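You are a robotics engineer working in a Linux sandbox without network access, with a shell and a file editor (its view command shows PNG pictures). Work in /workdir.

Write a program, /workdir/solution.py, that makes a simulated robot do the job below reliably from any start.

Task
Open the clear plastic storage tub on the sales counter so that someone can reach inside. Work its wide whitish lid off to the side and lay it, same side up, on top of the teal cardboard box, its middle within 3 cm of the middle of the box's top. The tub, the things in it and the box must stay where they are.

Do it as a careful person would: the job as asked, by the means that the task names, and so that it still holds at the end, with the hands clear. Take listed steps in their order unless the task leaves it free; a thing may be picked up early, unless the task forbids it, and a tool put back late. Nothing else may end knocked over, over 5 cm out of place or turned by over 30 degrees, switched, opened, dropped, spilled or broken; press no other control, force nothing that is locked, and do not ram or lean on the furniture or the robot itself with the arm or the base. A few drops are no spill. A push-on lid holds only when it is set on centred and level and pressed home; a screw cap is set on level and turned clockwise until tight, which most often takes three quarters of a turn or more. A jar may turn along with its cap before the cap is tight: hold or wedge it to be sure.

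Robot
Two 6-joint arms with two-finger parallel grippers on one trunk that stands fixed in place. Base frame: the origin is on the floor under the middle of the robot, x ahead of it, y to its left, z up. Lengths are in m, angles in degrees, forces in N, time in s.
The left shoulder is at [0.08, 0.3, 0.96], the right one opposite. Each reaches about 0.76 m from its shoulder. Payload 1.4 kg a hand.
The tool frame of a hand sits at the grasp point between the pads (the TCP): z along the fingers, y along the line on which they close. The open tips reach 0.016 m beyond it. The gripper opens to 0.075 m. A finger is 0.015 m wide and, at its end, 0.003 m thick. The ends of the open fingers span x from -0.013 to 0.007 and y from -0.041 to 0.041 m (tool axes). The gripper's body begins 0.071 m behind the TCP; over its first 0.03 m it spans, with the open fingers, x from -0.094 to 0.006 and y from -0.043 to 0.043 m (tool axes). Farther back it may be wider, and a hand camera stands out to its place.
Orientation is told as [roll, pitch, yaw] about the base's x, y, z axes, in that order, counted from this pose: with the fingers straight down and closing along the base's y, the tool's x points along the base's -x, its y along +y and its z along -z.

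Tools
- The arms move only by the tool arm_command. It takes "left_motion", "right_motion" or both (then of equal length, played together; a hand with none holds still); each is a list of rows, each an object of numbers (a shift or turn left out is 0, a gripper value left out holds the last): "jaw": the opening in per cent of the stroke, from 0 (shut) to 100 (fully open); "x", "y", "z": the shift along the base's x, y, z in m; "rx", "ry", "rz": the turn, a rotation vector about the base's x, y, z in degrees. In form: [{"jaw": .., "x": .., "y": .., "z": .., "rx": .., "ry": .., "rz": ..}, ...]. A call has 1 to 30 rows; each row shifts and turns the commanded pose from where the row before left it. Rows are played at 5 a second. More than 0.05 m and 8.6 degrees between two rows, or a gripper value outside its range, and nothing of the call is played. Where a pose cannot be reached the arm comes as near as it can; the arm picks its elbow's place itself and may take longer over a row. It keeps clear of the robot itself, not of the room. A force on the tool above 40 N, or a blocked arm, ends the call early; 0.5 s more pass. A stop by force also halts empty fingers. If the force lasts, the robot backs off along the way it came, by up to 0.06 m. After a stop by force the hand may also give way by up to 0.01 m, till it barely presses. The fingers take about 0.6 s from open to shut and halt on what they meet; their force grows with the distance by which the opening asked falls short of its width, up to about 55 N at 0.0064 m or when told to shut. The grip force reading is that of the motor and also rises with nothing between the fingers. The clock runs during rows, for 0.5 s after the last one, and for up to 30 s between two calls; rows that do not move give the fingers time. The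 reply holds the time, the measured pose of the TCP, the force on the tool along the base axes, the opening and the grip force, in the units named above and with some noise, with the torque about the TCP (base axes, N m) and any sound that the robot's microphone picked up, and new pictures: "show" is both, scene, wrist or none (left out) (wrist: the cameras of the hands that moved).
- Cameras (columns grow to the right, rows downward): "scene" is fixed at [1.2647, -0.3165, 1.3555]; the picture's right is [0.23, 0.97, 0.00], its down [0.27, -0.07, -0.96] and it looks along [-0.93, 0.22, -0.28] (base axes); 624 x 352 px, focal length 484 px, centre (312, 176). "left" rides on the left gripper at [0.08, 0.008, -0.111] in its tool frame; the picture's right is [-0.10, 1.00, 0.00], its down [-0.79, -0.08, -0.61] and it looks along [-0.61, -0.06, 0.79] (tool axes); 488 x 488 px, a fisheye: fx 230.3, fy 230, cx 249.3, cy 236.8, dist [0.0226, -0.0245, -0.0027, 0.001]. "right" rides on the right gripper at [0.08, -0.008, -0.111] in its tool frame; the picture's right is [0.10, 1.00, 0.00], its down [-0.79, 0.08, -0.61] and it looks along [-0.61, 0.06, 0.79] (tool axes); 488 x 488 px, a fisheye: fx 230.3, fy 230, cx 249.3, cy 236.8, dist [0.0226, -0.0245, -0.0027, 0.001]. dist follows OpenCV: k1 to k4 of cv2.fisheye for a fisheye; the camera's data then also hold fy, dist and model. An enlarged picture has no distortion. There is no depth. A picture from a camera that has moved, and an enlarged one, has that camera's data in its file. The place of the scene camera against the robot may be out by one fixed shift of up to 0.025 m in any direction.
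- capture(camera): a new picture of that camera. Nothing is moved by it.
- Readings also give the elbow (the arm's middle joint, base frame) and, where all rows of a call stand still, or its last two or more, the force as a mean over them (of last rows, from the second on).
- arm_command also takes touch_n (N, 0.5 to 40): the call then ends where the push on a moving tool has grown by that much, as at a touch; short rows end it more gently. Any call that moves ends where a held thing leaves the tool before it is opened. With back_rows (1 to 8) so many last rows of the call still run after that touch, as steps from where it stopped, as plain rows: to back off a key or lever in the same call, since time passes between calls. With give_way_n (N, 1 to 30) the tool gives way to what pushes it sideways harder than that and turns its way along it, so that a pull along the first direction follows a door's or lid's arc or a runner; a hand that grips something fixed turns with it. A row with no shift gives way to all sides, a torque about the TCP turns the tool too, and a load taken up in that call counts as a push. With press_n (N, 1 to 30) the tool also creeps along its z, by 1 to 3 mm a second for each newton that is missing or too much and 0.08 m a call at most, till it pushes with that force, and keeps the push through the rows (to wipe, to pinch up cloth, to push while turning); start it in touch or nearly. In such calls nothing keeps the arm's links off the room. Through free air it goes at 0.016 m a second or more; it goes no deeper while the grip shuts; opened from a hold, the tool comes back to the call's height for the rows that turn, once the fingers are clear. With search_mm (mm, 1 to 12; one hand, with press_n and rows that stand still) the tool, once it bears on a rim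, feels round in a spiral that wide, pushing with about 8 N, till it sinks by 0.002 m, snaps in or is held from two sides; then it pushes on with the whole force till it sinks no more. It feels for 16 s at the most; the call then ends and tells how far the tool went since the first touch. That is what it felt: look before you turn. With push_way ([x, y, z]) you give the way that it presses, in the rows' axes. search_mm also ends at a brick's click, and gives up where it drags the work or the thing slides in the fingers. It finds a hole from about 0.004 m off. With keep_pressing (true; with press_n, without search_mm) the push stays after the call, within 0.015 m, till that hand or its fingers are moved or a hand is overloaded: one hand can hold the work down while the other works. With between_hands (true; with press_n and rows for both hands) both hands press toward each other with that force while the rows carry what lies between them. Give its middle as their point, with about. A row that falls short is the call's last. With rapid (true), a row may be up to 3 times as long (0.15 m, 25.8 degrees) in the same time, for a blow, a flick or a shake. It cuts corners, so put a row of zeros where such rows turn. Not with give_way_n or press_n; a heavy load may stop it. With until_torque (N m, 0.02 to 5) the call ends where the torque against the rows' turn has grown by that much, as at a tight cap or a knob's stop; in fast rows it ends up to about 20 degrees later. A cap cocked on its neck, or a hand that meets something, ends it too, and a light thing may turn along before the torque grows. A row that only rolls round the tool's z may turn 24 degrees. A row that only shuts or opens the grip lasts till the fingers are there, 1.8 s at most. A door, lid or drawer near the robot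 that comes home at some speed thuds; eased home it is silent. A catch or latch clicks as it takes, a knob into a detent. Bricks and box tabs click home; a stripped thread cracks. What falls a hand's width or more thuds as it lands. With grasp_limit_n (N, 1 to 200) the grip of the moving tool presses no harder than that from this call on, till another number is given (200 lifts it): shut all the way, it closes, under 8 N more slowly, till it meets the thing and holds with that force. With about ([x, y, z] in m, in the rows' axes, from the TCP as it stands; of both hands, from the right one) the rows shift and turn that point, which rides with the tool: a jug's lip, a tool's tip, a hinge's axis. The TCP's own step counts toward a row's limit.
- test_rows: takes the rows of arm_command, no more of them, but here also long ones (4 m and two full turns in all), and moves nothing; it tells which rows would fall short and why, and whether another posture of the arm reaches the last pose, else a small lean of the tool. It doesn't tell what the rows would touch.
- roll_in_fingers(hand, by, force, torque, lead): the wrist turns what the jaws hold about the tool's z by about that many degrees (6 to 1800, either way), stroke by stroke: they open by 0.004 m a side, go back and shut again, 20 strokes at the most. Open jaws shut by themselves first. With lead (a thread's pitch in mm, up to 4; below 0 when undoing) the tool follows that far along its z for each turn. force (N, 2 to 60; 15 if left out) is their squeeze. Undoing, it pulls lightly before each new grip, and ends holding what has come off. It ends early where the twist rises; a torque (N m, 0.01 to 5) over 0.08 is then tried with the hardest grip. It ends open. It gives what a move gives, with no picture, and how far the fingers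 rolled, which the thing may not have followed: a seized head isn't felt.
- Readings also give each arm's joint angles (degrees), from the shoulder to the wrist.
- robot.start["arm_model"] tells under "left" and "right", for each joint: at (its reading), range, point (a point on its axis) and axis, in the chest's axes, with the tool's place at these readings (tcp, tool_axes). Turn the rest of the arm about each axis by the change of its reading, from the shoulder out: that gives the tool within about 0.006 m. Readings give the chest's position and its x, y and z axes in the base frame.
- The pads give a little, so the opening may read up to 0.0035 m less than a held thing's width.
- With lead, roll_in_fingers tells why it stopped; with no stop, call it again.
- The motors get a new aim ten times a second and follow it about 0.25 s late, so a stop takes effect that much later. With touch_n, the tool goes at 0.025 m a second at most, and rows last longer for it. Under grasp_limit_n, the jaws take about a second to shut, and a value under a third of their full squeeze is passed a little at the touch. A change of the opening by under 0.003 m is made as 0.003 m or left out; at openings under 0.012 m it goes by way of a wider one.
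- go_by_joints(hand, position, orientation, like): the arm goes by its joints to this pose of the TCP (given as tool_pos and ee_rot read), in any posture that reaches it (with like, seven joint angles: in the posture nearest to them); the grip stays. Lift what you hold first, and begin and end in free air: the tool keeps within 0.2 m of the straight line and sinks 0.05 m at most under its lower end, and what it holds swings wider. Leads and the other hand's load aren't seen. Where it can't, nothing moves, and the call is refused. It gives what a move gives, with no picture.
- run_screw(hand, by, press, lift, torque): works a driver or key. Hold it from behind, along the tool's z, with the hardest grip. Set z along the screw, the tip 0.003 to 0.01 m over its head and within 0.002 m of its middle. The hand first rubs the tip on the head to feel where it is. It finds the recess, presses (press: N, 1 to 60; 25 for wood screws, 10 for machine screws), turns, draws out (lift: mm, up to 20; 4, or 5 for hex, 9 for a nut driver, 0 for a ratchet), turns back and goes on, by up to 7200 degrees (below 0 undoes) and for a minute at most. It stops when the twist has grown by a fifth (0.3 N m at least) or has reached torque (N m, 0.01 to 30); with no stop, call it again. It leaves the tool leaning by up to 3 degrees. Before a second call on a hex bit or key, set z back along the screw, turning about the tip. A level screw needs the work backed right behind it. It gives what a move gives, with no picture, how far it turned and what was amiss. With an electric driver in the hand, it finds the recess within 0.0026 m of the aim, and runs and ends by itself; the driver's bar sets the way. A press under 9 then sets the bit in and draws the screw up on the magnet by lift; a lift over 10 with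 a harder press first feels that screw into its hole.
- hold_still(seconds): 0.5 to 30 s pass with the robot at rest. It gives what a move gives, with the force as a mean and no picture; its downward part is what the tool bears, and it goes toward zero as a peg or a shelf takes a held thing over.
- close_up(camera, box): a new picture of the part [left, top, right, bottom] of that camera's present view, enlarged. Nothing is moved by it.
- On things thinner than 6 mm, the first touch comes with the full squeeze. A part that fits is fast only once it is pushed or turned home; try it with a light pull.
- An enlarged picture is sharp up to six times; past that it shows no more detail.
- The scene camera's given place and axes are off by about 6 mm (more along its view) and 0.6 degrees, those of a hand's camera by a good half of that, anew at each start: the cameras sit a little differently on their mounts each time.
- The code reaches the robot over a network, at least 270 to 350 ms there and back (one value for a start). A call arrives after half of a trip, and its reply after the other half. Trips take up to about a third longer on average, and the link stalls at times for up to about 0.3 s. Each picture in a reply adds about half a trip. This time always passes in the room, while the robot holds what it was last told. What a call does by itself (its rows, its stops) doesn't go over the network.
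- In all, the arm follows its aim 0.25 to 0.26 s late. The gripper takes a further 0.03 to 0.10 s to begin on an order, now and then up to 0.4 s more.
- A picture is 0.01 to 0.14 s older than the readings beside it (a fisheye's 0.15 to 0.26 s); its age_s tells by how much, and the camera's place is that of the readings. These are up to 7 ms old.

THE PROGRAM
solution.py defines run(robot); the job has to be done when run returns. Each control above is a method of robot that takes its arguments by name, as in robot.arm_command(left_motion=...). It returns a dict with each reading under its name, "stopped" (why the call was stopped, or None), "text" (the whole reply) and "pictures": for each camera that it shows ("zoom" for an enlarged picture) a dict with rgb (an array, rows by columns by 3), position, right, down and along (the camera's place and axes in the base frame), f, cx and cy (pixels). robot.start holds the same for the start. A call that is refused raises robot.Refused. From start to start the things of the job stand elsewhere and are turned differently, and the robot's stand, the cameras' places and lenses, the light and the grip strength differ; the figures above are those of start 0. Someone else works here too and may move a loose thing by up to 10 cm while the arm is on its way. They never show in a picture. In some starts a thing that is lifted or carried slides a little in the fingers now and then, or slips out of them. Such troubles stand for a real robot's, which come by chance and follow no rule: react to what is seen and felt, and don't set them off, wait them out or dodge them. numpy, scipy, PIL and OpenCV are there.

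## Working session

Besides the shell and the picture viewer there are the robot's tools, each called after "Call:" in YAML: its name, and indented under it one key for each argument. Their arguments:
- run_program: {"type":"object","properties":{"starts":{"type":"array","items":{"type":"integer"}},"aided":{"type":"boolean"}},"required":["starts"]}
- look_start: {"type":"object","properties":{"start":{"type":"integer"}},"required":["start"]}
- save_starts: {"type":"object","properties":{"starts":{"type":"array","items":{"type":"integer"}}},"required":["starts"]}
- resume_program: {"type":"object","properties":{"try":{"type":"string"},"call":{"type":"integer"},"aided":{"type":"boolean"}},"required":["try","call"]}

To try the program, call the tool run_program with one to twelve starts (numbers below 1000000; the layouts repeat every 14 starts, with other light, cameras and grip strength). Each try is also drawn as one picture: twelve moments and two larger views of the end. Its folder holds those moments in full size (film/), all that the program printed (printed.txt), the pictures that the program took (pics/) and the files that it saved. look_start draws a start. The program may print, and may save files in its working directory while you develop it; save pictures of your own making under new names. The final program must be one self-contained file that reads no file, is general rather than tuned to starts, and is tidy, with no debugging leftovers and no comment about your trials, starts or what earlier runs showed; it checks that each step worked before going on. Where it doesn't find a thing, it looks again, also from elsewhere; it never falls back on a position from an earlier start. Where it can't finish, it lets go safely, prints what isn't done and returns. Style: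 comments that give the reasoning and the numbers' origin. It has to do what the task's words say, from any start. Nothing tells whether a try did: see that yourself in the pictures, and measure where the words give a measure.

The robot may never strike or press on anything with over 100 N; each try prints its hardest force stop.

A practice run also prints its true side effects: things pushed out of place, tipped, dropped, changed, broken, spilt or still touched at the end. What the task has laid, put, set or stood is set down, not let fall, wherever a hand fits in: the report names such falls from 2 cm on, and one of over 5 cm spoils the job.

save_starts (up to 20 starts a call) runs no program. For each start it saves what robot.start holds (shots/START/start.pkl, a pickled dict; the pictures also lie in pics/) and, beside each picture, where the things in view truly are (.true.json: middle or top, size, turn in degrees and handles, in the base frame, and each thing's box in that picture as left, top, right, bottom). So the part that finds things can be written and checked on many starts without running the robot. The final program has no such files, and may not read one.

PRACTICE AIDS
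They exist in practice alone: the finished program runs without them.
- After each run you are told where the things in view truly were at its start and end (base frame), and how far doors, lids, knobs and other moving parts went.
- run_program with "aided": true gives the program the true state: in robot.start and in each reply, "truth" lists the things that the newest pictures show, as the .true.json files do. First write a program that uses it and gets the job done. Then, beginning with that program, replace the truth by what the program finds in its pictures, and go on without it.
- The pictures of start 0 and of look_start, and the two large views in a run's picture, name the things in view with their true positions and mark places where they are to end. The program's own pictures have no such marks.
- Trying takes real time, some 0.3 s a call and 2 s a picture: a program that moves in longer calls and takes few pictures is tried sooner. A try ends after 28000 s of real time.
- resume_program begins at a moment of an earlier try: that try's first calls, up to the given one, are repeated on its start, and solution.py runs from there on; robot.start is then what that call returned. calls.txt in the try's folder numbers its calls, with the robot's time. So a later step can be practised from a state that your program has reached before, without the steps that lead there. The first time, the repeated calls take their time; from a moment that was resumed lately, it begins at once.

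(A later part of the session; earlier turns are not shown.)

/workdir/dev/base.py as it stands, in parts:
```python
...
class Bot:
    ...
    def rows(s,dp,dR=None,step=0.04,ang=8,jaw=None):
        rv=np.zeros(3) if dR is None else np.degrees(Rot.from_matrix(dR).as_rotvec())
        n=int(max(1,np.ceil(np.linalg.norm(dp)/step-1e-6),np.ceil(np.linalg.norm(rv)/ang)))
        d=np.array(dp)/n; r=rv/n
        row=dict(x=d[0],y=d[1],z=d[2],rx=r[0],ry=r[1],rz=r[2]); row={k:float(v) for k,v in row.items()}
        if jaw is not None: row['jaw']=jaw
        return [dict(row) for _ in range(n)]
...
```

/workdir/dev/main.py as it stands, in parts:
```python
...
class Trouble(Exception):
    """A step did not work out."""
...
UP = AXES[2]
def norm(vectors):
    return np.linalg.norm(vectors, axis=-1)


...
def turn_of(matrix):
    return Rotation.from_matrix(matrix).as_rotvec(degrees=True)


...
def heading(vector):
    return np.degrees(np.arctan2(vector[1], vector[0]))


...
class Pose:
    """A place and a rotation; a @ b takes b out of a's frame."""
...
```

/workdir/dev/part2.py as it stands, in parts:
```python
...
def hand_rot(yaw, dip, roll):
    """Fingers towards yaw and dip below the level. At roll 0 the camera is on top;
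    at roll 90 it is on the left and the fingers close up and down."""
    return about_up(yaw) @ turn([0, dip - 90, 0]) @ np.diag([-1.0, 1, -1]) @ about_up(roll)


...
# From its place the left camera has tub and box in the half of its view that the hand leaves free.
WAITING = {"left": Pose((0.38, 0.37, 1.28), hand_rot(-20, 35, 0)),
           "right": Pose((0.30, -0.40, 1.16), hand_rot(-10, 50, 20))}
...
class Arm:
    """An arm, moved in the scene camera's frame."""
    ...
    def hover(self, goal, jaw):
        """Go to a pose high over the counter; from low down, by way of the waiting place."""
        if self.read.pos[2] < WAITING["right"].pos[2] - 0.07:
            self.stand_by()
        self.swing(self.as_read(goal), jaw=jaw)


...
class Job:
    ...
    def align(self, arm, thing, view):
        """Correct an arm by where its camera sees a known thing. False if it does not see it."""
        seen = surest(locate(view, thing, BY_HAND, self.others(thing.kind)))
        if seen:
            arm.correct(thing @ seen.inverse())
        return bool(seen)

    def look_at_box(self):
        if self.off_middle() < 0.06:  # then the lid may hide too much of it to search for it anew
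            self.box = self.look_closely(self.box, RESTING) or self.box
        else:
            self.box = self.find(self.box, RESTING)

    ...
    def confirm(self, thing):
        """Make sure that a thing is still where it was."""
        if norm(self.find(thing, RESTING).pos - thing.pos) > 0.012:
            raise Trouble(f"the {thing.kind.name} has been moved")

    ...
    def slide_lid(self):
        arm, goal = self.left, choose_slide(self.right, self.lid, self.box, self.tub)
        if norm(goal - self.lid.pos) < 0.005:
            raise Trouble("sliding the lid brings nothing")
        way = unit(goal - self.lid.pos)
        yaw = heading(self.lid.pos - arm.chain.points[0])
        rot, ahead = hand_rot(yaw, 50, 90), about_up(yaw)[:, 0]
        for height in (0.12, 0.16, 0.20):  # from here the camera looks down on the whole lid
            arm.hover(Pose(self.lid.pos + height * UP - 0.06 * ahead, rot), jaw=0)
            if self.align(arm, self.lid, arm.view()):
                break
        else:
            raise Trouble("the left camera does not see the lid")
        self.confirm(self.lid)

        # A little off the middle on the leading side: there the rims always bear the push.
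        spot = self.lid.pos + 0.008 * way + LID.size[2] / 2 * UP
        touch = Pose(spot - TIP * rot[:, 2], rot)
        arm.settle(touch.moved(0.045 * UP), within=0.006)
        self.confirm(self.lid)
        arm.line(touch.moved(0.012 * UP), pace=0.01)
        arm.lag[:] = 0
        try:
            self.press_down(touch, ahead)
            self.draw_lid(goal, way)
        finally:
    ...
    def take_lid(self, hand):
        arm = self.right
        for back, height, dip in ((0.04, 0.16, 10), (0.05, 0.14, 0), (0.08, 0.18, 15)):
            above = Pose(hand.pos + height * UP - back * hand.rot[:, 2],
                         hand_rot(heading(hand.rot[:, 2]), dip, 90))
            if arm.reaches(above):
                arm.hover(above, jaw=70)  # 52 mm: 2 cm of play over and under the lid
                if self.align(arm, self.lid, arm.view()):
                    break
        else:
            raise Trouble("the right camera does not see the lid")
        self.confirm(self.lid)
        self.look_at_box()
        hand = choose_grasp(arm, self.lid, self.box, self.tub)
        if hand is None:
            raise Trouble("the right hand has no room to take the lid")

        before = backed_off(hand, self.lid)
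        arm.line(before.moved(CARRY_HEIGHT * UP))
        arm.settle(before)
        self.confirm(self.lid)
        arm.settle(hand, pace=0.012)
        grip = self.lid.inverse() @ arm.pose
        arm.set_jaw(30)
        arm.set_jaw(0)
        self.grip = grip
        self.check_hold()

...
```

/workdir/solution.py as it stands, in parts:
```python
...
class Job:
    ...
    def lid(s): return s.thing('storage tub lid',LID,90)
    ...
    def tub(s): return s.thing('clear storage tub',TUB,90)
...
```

```bash
cd /workdir/dev && sed -i 's/Pose((0.38, 0.37, 1.28), hand_rot(-20, 35, 0))/Pose((0.38, 0.37, 1.28), hand_rot(-20, 25, 0))/' part2.py && cat part1.py part2.py > main.py && OMP_NUM_THREADS=1 python3 t12.py; cat aided1.py; cat base.py
```

```text
left [-30.497   1.582  45.943  78.686  45.628 -27.122]
   [0.306 0.302 1.017]
   [0.336 0.307 1.046]
   [0.362 0.315 1.083]
   [0.382 0.328 1.125]
   [0.395 0.342 1.172]
   [0.399 0.355 1.222]
   [0.394 0.365 1.273]
right [-31.891 -15.38   80.439  77.024  76.13    2.903]
   [ 0.237 -0.463  1.018]
   [ 0.252 -0.456  1.034]
   [ 0.267 -0.448  1.052]
   [ 0.281 -0.438  1.073]
   [ 0.293 -0.428  1.096]
   [ 0.303 -0.415  1.121]
   [ 0.31  -0.402  1.148]
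0 [-0.058  0.     0.   ] [-0.081 -0.062  0.   ] 30 put 30 0.2 gaps 0.030 0.016 [1 1 0 1 1 1 1 1] 0.3s
1 [-0.058  0.     0.   ] [-0.081 -0.062  0.   ] 30 put 25 0.0 gaps 0.029 0.054 [1 1 0 1 1 1 1 1] 0.2s
2 [-0.058  0.     0.   ] [-0.081 -0.08   0.   ] 30 put 45 0.5 gaps 0.026 0.207 [1 0 0 1 1 1 1 1] 4.1s
3 [-0.058  0.     0.   ] [-0.081 -0.08   0.   ] 30 put 45 0.2 gaps 0.024 0.051 [1 1 0 1 1 1 1 1] 2.7s
4 [-0.058  0.     0.   ] [-0.081 -0.062  0.   ] 30 put 25 0.0 gaps 0.028 0.200 [1 0 0 1 1 1 1 1] 0.2s
5 [-0.058  0.     0.   ] [-0.081 -0.062  0.   ] 30 put 25 0.1 gaps 0.024 0.017 [1 0 0 1 1 1 1 1] 0.3s
6 [-0.058  0.     0.   ] [-0.081 -0.062  0.   ] 30 put 25 0.0 gaps 0.030 0.267 [1 1 0 1 1 1 1 1] 0.2s
7 [-0.058  0.     0.   ] [-0.083  0.054  0.   ] 0 put -10 0.8 gaps 0.023 0.025 [1 0 0 1 1 1 1 0] 5.5s
8 [-0.058  0.     0.   ] [-0.079 -0.082  0.   ] 40 put 30 0.7 gaps 0.021 0.140 [1 1 0 1 1 1 1 1] 2.6s
9 [-0.058  0.     0.   ] [-0.081 -0.062  0.   ] 30 put 25 0.0 gaps 0.028 0.042 [1 1 0 1 1 1 1 1] 0.2s
10 [-0.058  0.     0.   ] [-0.081 -0.062  0.   ] 30 put 30 0.0 gaps 0.027 0.117 [1 1 0 1 1 1 1 1] 0.2s
11 [-0.058  0.     0.   ] [-0.083 -0.057  0.   ] 10 put 35 0.9 gaps 0.026 0.014 [1 1 0 1 1 1 1 1] 5.3s
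12 [-0.058  0.     0.   ] [-0.079 -0.082  0.   ] 40 put 5 0.5 gaps 0.024 0.017 [1 1 0 1 1 1 1 1] 1.0s
13 [-0.058  0.     0.   ] [-0.081 -0.08   0.   ] 30 put 35 0.0 gaps 0.024 0.092 [1 1 0 1 1 1 1 1] 1.7s
import numpy as np, pickle
from scipy.spatial.transform import Rotation as Rot
np.set_printoptions(precision=4,suppress=True,linewidth=200)
UP=np.array([0,0,1.])
LID=np.array([0.206,0.216,0.011]); BOX=np.array([0.11,0.17,0.11]); TUB=np.array([0.2,0.21,0.11])
def turn(v): return Rot.from_rotvec(v,degrees=True).as_matrix()
def turn_of(R): return Rot.from_matrix(R).as_rotvec(degrees=True)
def rz(a): return turn([0,0,a])
def heading(v): return np.degrees(np.arctan2(v[1],v[0]))
def wrap(a,p=360): return (a+p/2)%p-p/2
def hand_rot(yaw,dip,roll):
    return rz(yaw)@turn([0,dip-90,0])@np.diag([-1.,1,-1])@rz(roll)
class Arm:
    def __init__(s,start,hand):
        m=start['arm_model'][hand]; c=np.array(start['chest position']); A=np.array(start['chest axes']).T
        s.idx=[i for i,a in enumerate(m['axis']) if np.linalg.norm(a)>0.5]
        s.at=np.array(m['at'])[s.idx]; s.rng=np.array(m['range'])[s.idx]+[3,-3]
        s.pt=np.array(m['point'])[s.idx]@A.T+c; s.ax=np.array(m['axis'])[s.idx]@A.T
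        s.ax/=np.linalg.norm(s.ax,axis=1)[:,None]
        s.tcp=A@np.array(m['tcp'])+c; s.R=Rot.from_matrix(A@np.array(m['tool_axes']).T).as_matrix()
    def fk(s,q):
        R=np.eye(3);t=np.zeros(3);P=[];X=[]
        Qs=turn(s.ax*(q-s.at)[:,None])
        for i in range(6):
            P.append(R@s.pt[i]+t);X.append(R@s.ax[i])
            t=t+R@(s.pt[i]-Qs[i]@s.pt[i]);R=R@Qs[i]
        return R@s.tcp+t,R@s.R,np.array(P),np.array(X)
    def ik(s,p,R):
        q=np.array([heading(p-s.pt[0])*s.ax[0,2],25,100,0,90,0.])
        for k in range(50):
            pp,RR,P,X=s.fk(q)
            e=np.r_[p-pp,0.2*np.radians(turn_of(R@RR.T))]
            if np.linalg.norm(e)<5e-4: return q if q[2]>30 else None
            J=np.vstack([np.cross(X,pp-P).T,0.2*X.T])
            d=np.degrees(np.linalg.solve(J.T@J+1e-4*np.eye(6),J.T@e))
            q=np.clip(q+d*min(1,25/np.abs(d).max()),*s.rng.T)
class Thing:
    def __init__(s,c,yaw,size): s.c=np.array(c,float); s.yaw=yaw; s.size=size
    def gap(s,pts):
        d=np.abs((pts-s.c[:2])@rz(s.yaw)[:2,:2])-s.size[:2]/2
        return (np.linalg.norm(np.maximum(d,0),axis=-1)+np.minimum(d.max(-1),0)).min(-1)
def outline(corners,step=0.012):
    c=np.array(corners,float)
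    return np.vstack([np.linspace(a,b,int(np.linalg.norm(b-a)/step)+1,endpoint=False) for a,b in zip(c,np.roll(c,-1,0))])
FINGER=outline([(0.016,-0.013),(0.016,0.007),(-0.071,0.0),(-0.071,-0.075)])
BODY=outline([(-0.071,-0.094),(-0.071,0.006),(-0.085,0.105),(-0.21,0.105),(-0.28,0),(-0.28,-0.094)])
HAND=np.vstack([FINGER,BODY])
RIM=outline(np.array([(1,1),(1,-1),(-1,-1),(-1,1)])*LID[:2]/2)
def placed(pts,p,yaw): return pts@rz(yaw)[:2,:2].T+p[:2]
def short(gap,want): return max(0,want-gap)**2/0.01**2
def put_options(g,gyaw,box,tub,now):
    out=[]
    away=box.c-tub.c; away[2]=0; away/=np.linalg.norm(away)
    for yaw in np.arange(-45,96,5.):
        lyaw=yaw-gyaw; arm=rz(lyaw)@g
        for off in (np.zeros(3),0.008*away,0.008*arm/np.linalg.norm(arm)):
            c=box.c+off; c[2]=box.c[2]+BOX[2]/2+LID[2]/2
            p=c+arm; h=placed(HAND,p,yaw)
            gb,gt,gl=box.gap(h),tub.gap(h),tub.gap(placed(RIM,c,lyaw))
            cost=2*short(gb,0.025)+short(gt,0.03)+short(gl,0.02)+((yaw-now)/60)**2+((yaw-25)/60)**2+0.3*off.any()
            out.append((cost,p,yaw,c,(gb,gt,gl)))
    return sorted(out,key=lambda o:o[0])
def plan(arm,lid,box,tub):
    gs=[]
    D=0.036
    for side in range(4):
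        hx,hy=(LID[:2] if side%2==0 else LID[1::-1])/2
        for u in np.linspace(-1,1,9)*(hy-D):
            tip=rz(90*side)@[-(hx-D),u,0]
            for rel in range(-30,46,10):
                gyaw=90*side+rel; yaw=wrap(lid.yaw+gyaw)
                if not -35<yaw<90: continue
                z=rz(gyaw)[:,0]; g=tip-0.016*z
                side_lever=abs(np.cross(z,tip)[2])
                if side_lever>0.075: continue
                p=lid.c+rz(lid.yaw)@g; h=placed(HAND,p,yaw)
                gt,gb,gl=tub.gap(h),box.gap(h),lid.gap(placed(BODY,p,yaw))
                if min(gt,gb,gl)<0.004: continue
                cost=short(gt,0.018)+short(gb,0.035)+short(gl,0.02)+(side_lever/0.06)**2+((yaw-25)/40)**2
                gs.append((cost,g,gyaw,p,yaw,(gt,gb,gl)))
    allp=[]
    for cost,g,gyaw,p,yaw,gaps in sorted(gs,key=lambda o:o[0])[:30]:
        if arm.ik(p,hand_rot(yaw,0,90)) is None: continue
        for o in put_options(g,gyaw,box,tub,yaw)[:10]:
            if arm.ik(o[1],hand_rot(o[2],0,90)) is not None:
                allp.append((cost+o[0],g,gyaw,p,yaw,gaps,o)); break
    return min(allp,key=lambda o:o[0])
class Job:
    def __init__(s,robot):
        s.r=robot; s.last=robot.start; s.arm={h:Arm(robot.start,h) for h in('left','right')}; s.data=[]; s.T={}
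        s.note(robot.start,'start'); s.scene=robot.start['pictures']['scene']
    def note(s,r,tag):
        s.last=r
        for t in r.get('truth',[]): s.T[t['name']]=t
        if r.get('pictures'): s.data.append((tag,{k:v for k,v in r.items()}))
    def show(s,h,tag):
        l=s.last
        print(f"{tag:8s} t{l['time_s']} {h[0]}",l[h+'_tool_pos'],l[h+'_ee_rot'],'F',l[h+'_contact_force'],'gap',l[h+'_finger_gap'],l[h+'_grasp_force'],' | '.join(f"{t['name'][-3:]} {t['centre']} {t['yaw']} {t['tilt']}" for t in [s.T[n] for n in('storage tub lid','quiz game box','clear storage tub')]))
        extra=[x for x in l['text'].split('\n') if not x.startswith(('left_','right_','chest','time_s')) and 'allow a turn' not in x]
        if extra: print('     !!',extra)
    def pose(s,h): return np.array(s.last[h+'_tool_pos']),Rot.from_euler('xyz',s.last[h+'_ee_rot'],degrees=True).as_matrix()@np.diag([-1.,1,-1])
    def play(s,h,steps,jaw=None,tag='',**k):
        rows=[dict(zip(('x','y','z','rx','ry','rz'),map(float,st))) for st in steps]
        if jaw is not None:
            for r in rows: r['jaw']=jaw
        for i in range(0,len(rows),30):
            s.note(s.r.arm_command(**{h+'_motion':rows[i:i+30]},**k),tag); s.show(h,tag)
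            if s.last['stopped']: return False
        return True
    def shift(s,h,d,rv=(0,0,0),step=0.02,ang=5,**k):
        n=int(max(1,np.ceil(np.linalg.norm(d)/step),np.ceil(np.linalg.norm(rv)/ang)))
        return s.play(h,[np.r_[d,rv]/n]*n,**k)
    def line(s,h,p,R,**k):
        p0,R0=s.pose(h); return s.shift(h,p-p0,turn_of(R@R0.T),**k)
    def settle(s,h,p,R,tol=0.004):
        for i in range(3):
            p0,R0=s.pose(h)
            if np.linalg.norm(p-p0)<tol and np.linalg.norm(turn_of(R@R0.T))<1.2: break
            s.line(h,p,R,step=0.01,tag='settle')
    def travel(s,h,p,R,**k):
        a=s.arm[h]; q0=np.array(s.last[h+'_joint angles'])[a.idx]; q1=a.ik(p,R)
        for n in range(2,90):
            P=[a.fk(q0+(q1-q0)*t)[:2] for t in np.linspace(0,1,n)]
            st=np.array([np.r_[b[0]-c[0],turn_of(b[1]@c[1].T)] for c,b in zip(P,P[1:])])
            if np.linalg.norm(st[:,:3],axis=1).max()<0.04 and np.linalg.norm(st[:,3:],axis=1).max()<8: break
        return s.play(h,st,**k)
    def thing(s,n,size,dy=0): t=s.T[n]; return Thing(t['centre'],wrap(t['yaw']+dy,180),size)
    def lid(s): return s.thing('storage tub lid',LID,90)
    def box(s): return s.thing('quiz game box',BOX)
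    def tub(s): return s.thing('clear storage tub',TUB,90)
    def zoom(s,things,tag):
        c=s.scene; P=np.vstack([t.c+np.array([[i,j,k] for i in(-1,1) for j in(-1,1) for k in(-1,1)])*t.size/2@rz(t.yaw).T for t in things])-c['position']
        uv=np.c_[P@c['right'],P@c['down']]/(P@c['along'])[:,None]*c['f']+[c['cx'],c['cy']]
        b=np.r_[np.maximum(uv.min(0)-30,0),np.minimum(uv.max(0)+30,[624,352])]
        s.note(s.r.close_up(camera='scene',box=[int(v) for v in b]),tag)
    def snap(s,cam,tag): s.note(s.r.capture(camera=cam),tag)
    def sn(s,cam,tag):
        l=s.last; s.snap(cam,tag); s.last={**l,**s.last}
    def zm(s,things,tag):
        l=s.last; s.zoom(things,tag); s.last={**l,**s.last}
    def do(s):
        L='left';H='right'
        lid=s.lid(); s.zm([lid],'lid0'); s.zm([s.box()],'box0')
        base=s.arm[L].pt[0]
        yaw=heading(lid.c-base)
        s.travel(L,np.array([0.38,0.29,1.13]),hand_rot(yaw/2,55,20),jaw=0,tag='rise')
        Rp=hand_rot(yaw,50,90)
        s.travel(L,lid.c+rz(yaw)@[-0.06,0,0.12],Rp,tag='lhover',show='wrist')
        s.zm([s.lid()],'lid1')
        lid=s.lid(); tub=s.tub()
        way=-rz(wrap(lid.yaw,90))[:,0]
        touch=lid.c+way*0.005-Rp[:,2]*0.016+UP*(LID[2]/2+0.002)
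        s.line(L,touch+UP*0.04,Rp,tag='over')
        s.line(L,touch+UP*0.012,Rp,step=0.01,tag='near')
        lag=0
        for i in range(10):
            z=s.pose(L)[0][2]
            s.shift(L,-UP*0.008+way*0.003,step=0.005,tag='press')
            d=0.008-(z-s.pose(L)[0][2]); lag=max(0,lag+d)
            if lag>0.020: break
        s.shift(L,way*0.055,step=0.006,tag='drag')
        s.zm([s.lid()],'lid2')
        got=(s.lid().c-tub.c)@way
        s.shift(L,way*np.clip(0.052-got,0,0.03)*1.2,step=0.006,tag='drag2')
        s.shift(L,UP*0.03-way*0.018,step=0.01,tag='ease')
        s.shift(L,UP*0.05,tag='up')
        s.travel(L,np.array([0.40,0.36,1.25]),hand_rot(0,30,80),tag='park',show='wrist')
        s.zm([s.lid()],'lid3'); s.zm([s.box()],'box3')
        lid,box,tub=s.lid(),s.box(),s.tub()
        pl=plan(s.arm[H],lid,box,tub); print('plan',pl)
        _,g,gyaw,p,yaw,_,_=pl
        R=hand_rot(yaw,0,90); z=R[:,2]
        s.travel(H,np.array([0.30,-0.40,1.14]),hand_rot(-10,50,20),jaw=70,tag='rise')
        s.travel(H,p-z*0.07+UP*0.12,R,tag='rhover',show='both')
        lid,box,tub=s.lid(),s.box(),s.tub()
        pl=plan(s.arm[H],lid,box,tub); print('plan',pl)
        _,g,gyaw,p,yaw,_,_=pl
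        R=hand_rot(yaw,0,90); z=R[:,2]; p=p+UP*0.002
        s.line(H,p-z*0.07+UP*0.06,R,tag='rlow',show='wrist')
        s.line(H,p-z*0.07,R,tag='front'); s.settle(H,p-z*0.07,R)
        s.line(H,p,R,step=0.012,tag='in'); s.settle(H,p,R)
        s.sn(H,'in')
        s.play(H,[np.zeros(6)],jaw=30,tag='shut'); s.play(H,[np.zeros(6)]*2,jaw=0,tag='shut')
        s.shift(H,UP*0.085,step=0.01,tag='lift'); s.settle(H,p+UP*0.07,R,0.008)
        s.zm([s.lid()],'held'); s.sn(H,'held')
        box=s.box()
        for o in put_options(g,gyaw,box,tub,yaw):
            if s.arm[H].ik(o[1],hand_rot(o[2],0,90)) is not None: break
        print('put',o)
        p=o[1]; R=hand_rot(o[2],0,90)
        s.line(H,p+UP*0.07,R,step=0.02,ang=4,tag='carry'); s.settle(H,p+UP*0.07,R,0.005)
        s.zm([s.lid(),s.box()],'above'); s.sn(H,'above'); s.sn(L,'above')
        s.line(H,p+UP*0.012,R,step=0.01,tag='lower')
        lag=0
        for i in range(10):
            z0=s.pose(H)[0][2]
            s.shift(H,-UP*0.006,step=0.003,tag='down')
            lag=max(0,lag+0.005-(z0-s.pose(H)[0][2]))
            if lag>0.005: break
        s.zm([s.lid(),s.box()],'down'); s.sn(H,'down')
        pr,Rr=s.pose(H)
        s.play(H,[np.zeros(6)],jaw=22,tag='open'); s.play(H,[np.zeros(6)],jaw=95,tag='open')
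        s.line(H,pr+UP*0.006,R,tag='centre')
        s.shift(H,-R[:,2]*0.08,step=0.012,tag='out')
        s.shift(H,UP*0.1,tag='away',show='wrist')
        s.zm([s.lid(),s.box()],'end')
        print('RESULT',np.linalg.norm((s.lid().c-s.box().c)[:2]))
LOG=[]
def print(*a): LOG.append(' '.join(map(str,a)))
def run(robot):
    j=Job(robot)
    try: j.do()
    finally:
        pickle.dump(j.data,open('data.pkl','wb')); open('log.txt','w').write('\n'.join(LOG)+'\n')
        import builtins; builtins.print([l[:150] for l in LOG if '!!' in l],LOG[-1])
np.set_printoptions(precision=4,suppress=True,linewidth=160)
class Bot:
    def __init__(s,robot):
        s.r=robot; s.last=robot.start
        s.c={h:list(s.pose(h)) for h in('left','right')}
    def pose(s,h): return np.array(s.last[h+'_tool_pos']),rot_from_rpy(s.last[h+'_ee_rot'])
    def log(s,h,tag=''):
        l=s.last; p,R=s.pose(h)
        print(tag,'t',l['time_s'],h[0],l[h+'_tool_pos'],'lag',np.round((p-s.c[h][0])*1000,1),np.round(np.degrees(Rot.from_matrix(R@s.c[h][1].T).as_rotvec()),1),'F',l.get(h+'_mean force') or l[h+'_contact_force'],'T',l[h+'_wrist_torque'],'gap',l[h+'_finger_gap'],l[h+'_grasp_force'])
        extra=[x for x in l['text'].split('\n') if not x.startswith(('left_','right_','chest','time_s')) and 'allow a turn' not in x]
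        if extra: print('     ',extra)
    def truth(s):
        print('     ',' | '.join(f"{t['name'][-3:]} {t['centre']} {t['yaw']} {t['tilt']} {t['foot_top_z']}" for t in s.last.get('truth',[]) if t['name'] in('storage tub lid','quiz game box','clear storage tub')))
    def get(s,n): return [t for t in s.last['truth'] if t['name']==n][0]
    def rows(s,dp,dR=None,step=0.04,ang=8,jaw=None):
        rv=np.zeros(3) if dR is None else np.degrees(Rot.from_matrix(dR).as_rotvec())
        n=int(max(1,np.ceil(np.linalg.norm(dp)/step-1e-6),np.ceil(np.linalg.norm(rv)/ang)))
        d=np.array(dp)/n; r=rv/n
        row=dict(x=d[0],y=d[1],z=d[2],rx=r[0],ry=r[1],rz=r[2]); row={k:float(v) for k,v in row.items()}
        if jaw is not None: row['jaw']=jaw
        return [dict(row) for _ in range(n)]
    def cmd(s,h,rows,tag='',**k):
        for i in range(0,len(rows),30):
            s.last=s.r.arm_command(**{h+'_motion':rows[i:i+30]},**k)
            for r in rows[i:i+30]:
                s.c[h][0]=s.c[h][0]+[r.get(a,0) for a in 'xyz']
                s.c[h][1]=Rot.from_rotvec([r.get(a,0) for a in('rx','ry','rz')],degrees=True).as_matrix()@s.c[h][1]
            s.log(h,tag)
            if s.last['stopped']:
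                s.c[h]=list(s.pose(h)); break
        return s.last
    def goto(s,h,p,R=None,step=0.04,jaw=None,tag='goto',ang=8,**k):
        p0,Q=s.c[h]
        s.cmd(h,s.rows(np.array(p)-p0,None if R is None else R@Q.T,step,ang,jaw=jaw),tag,**k)
    def zoom(s,cam='scene',box=None):
        s.last2=s.r.close_up(camera=cam,box=box) if box else s.r.capture(camera=cam)
        s.last=dict(s.last); s.last['truth']=s.last2.get('truth',[]); s.truth()
```

```bash
cd /workdir/dev && python3 - <<'E'
s=open('part2.py').read()
old=s[s.index('        for height in (0.12, 0.16, 0.20):'):s.index('        self.confirm(self.lid)\n\n        # A little off')]
new='''        # From these places the camera looks down on the whole lid.
        self.align_from(arm, [Pose(self.lid.pos + height * UP - back * ahead, rot)
                              for back, height in ((0.06, 0.12), (0.10, 0.15), (0.03, 0.10))], jaw=0)
'''
s=s.replace(old,new)
old=s[s.index('        for back, height, dip in ((0.04'):s.index('        self.confirm(self.lid)\n        self.look_at_box()\n        hand = choose')]
new='''        self.align_from(arm, [Pose(hand.pos + height * UP - back * hand.rot[:, 2],
                                   hand_rot(heading(hand.rot[:, 2]), dip, 90))
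                              for back, height, dip in ((0.04, 0.16, 10), (0.05, 0.14, 0), (0.08, 0.18, 15))],
                        jaw=70)  # 52 mm: 2 cm of play over and under the lid
'''
s=s.replace(old,new)
s=s.replace('''    def look_at_box(self):
''','''    def align_from(self, arm, places, jaw):
        """Go to one place after the other until the hand's camera has seen the lid."""
        for place in filter(arm.reaches, places):
            arm.hover(place, jaw)
            view = arm.view()
            self.confirm(self.lid)
            if self.align(arm, self.lid, view):
                return
        raise Trouble(f"the {arm.hand} camera does not see the lid")

    def look_at_box(self):
''')
s=s.replace('''jaw=0)
        self.confirm(self.lid)

        # A little''','''jaw=0)

        # A little''')
s=s.replace('''under the lid
        self.confirm(self.lid)
        self.look_at_box()''','''under the lid
        self.look_at_box()''')
open('part2.py','w').write(s)
E
cat > wrap.py <<'E'


# ======================= development wrapper =======================
import builtins, pickle, time, traceback, sys
np.set_printoptions(precision=4, suppress=True, linewidth=220)
LOG = []
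TRUTH = {}
CLOCK = [0.0]
NAMES = {'lid': ('storage tub lid', 90), 'box': ('quiz game box', 0), 'tub': ('clear storage tub', 90)}
def log(*a): LOG.append(f"[{CLOCK[0]:6.1f}] " + ' '.join(map(str, a)))
def print(*a):
    log('PRINT', *a); builtins.print(f"[{CLOCK[0]:.0f}]", *a)
def tr_text():
    return ' | '.join(f"{k} {TRUTH[n]['centre']} {TRUTH[n]['yaw']} {TRUTH[n].get('tilt')}" for k, (n, _) in NAMES.items() if n in TRUTH)
def caller():
    f = sys._getframe(2); names = []
    while f and len(names) < 9:
        n = f.f_code.co_name
        if n not in ('<lambda>', 'wrapped', 'call', '<genexpr>', '<listcomp>'): names.append(n)
        if n in ('run',): break
        f = f.f_back
    return '<'.join(n for n in names if n not in ('play', 'run', 'advance'))
class Spy:
    def __init__(s, robot):
        s._r = robot; s.start = robot.start; s.Refused = robot.Refused
        for t in robot.start.get('truth', []): TRUTH[t['name']] = t
        s.pics = []
    def __getattr__(s, name):
        def call(**k):
            who = caller()
            r = getattr(s._r, name)(**k)
            for t in r.get('truth', []): TRUTH[t['name']] = t
            CLOCK[0] = r.get('time_s', CLOCK[0])
            if name == 'arm_command':
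                h = 'left' if 'left_motion' in k else 'right'; rows = k[h + '_motion']
                d = np.sum([[q.get(a, 0) for a in ('x', 'y', 'z')] for q in rows], 0)
                extra = [x for x in r['text'].split('\n') if not x.startswith(('left_', 'right_', 'chest', 'time_s')) and 'allow a turn' not in x]
                log(f"{h[0]} {who} n{len(rows)} d{np.round(d*1000)} jaw {rows[-1].get('jaw')} ->", r[h + '_tool_pos'], r[h + '_ee_rot'], 'F', r[h + '_contact_force'], 'gap', r[h + '_finger_gap'], ('!! ' + str(extra)) if extra else '')
            else:
                log(name, k, who, tr_text())
                s.pics.append((len(LOG), who, r['pictures'], dict(TRUTH)))
            return r
        return call
_locate = locate
def locate(view, expected, spread, others=()):
    t0 = time.process_time()
    out = _locate(view, expected, spread, others)
    b = out[0]; n, dy = NAMES[b.kind.name]
    err = ''
    if n in TRUTH: err = f"err {np.round((b.pos-TRUTH[n]['centre'])*1000,1)} {(b.yaw-TRUTH[n]['yaw']-dy+90)%180-90:.1f}"
    log(f"   locate {b.kind.name} {'fish' if view.fisheye is not None else view.size} score {b.score:.2f} pos {b.pos} yaw {b.yaw:.1f} tilt {b.tilt:.1f} from-exp {np.round((b.pos-expected.pos)*1000,1)} {err} ({time.process_time()-t0:.1f}s)")
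    return out
_correct = Arm.correct
def correct(s, e):
    _correct(s, e); log('   correct', s.hand, np.round(s.offset * 1000, 1), np.round(turn_of(s.twist), 1))
Arm.correct = correct
_tub = Job.look_at_tub
def look_at_tub(s):
    was = s.tub; _tub(s)
    log('   tub', s.tub.pos, round(s.tub.yaw, 1), 'CHANGED' if norm(was.pos - s.tub.pos) > 1e-4 else '')
Job.look_at_tub = look_at_tub
_run = run
def run(robot):
    spy = Spy(robot)
    try:
        _run(spy)
    except Exception:
        print('CRASH', traceback.format_exc()[-900:])
    finally:
        open('log.txt', 'w').write('\n'.join(LOG) + '\n')
        pickle.dump(spy.pics, open('data.pkl', 'wb'))
E
cat > build.sh <<'E'
#!/bin/bash
# usage: build.sh [extra files...]   (no args = final)
cd /workdir/dev && cat part1.py part2.py > main.py && cat main.py "$@" > ../solution.py && python3 -m py_compile ../solution.py && rm -rf ../__pycache__ && wc -l ../solution.py
E
chmod +x build.sh; ./build.sh wrap.py
```

```text
1042 ../solution.py
```

Call:
run_program:
  starts: [0]
  aided: true

```text
start 0: the program ran to its end; ended at 121 s after 79 calls; force stops 0; side effects: none; picture: runs/015_start0/film.png
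truly, at the start (base frame, m): storage tub lid middle [0.55, 0.15, 1.035], turned -90.0 degrees; quiz game box middle [0.584, -0.079, 0.975], turned 30.0 degrees; clear storage tub middle [0.55, 0.15, 0.975], turned -90.0 degrees; calculator middle [0.56, 0.41, 0.93], turned -85.0 degrees; bandana middle [0.481, -0.691, 0.92], its own corners [[0.336, -0.544, 0.921], [0.333, -0.825, 0.921], [0.617, -0.833, 0.921], [0.62, -0.551, 0.921]], 100% lying open; till cash drawer middle [0.345, 0.7, 0.956], slid to 0.0 (shut 0.0, open 0.3)
truly, at the end (base frame, m): storage tub lid middle [0.584, -0.086, 1.035], turned -89.0 degrees; quiz game box middle [0.584, -0.079, 0.975], turned 30.0 degrees; wooden block middle [0.533, 0.188, 0.979], turned -92.0 degrees; calculator middle [0.56, 0.41, 0.93], turned -85.0 degrees; wooden block middle [0.531, 0.157, 0.979], turned -92.0 degrees; desk sign middle [0.592, 0.167, 0.988], turned -95.0 degrees; bandana middle [0.481, -0.691, 0.92], its own corners [[0.336, -0.544, 0.921], [0.333, -0.825, 0.921], [0.617, -0.833, 0.921], [0.62, -0.551, 0.921]], 100% lying open; card stack middle [0.55, 0.17, 0.945], turned -90.0 degrees; clear storage tub middle [0.55, 0.15, 0.975], turned -90.0 degrees
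truly, parts that move: till cash drawer slides from 0 (shut) to 300 (open) mm: 0 at the start, 0 to 0 on the way, 0 at the end; till cash key slides from 0 (shut) to 2 (open) mm: -0 at the start, -0 to -0 on the way, -0 at the end
[119] Done: the lid lies on the box, 10 mm from its middle.
```

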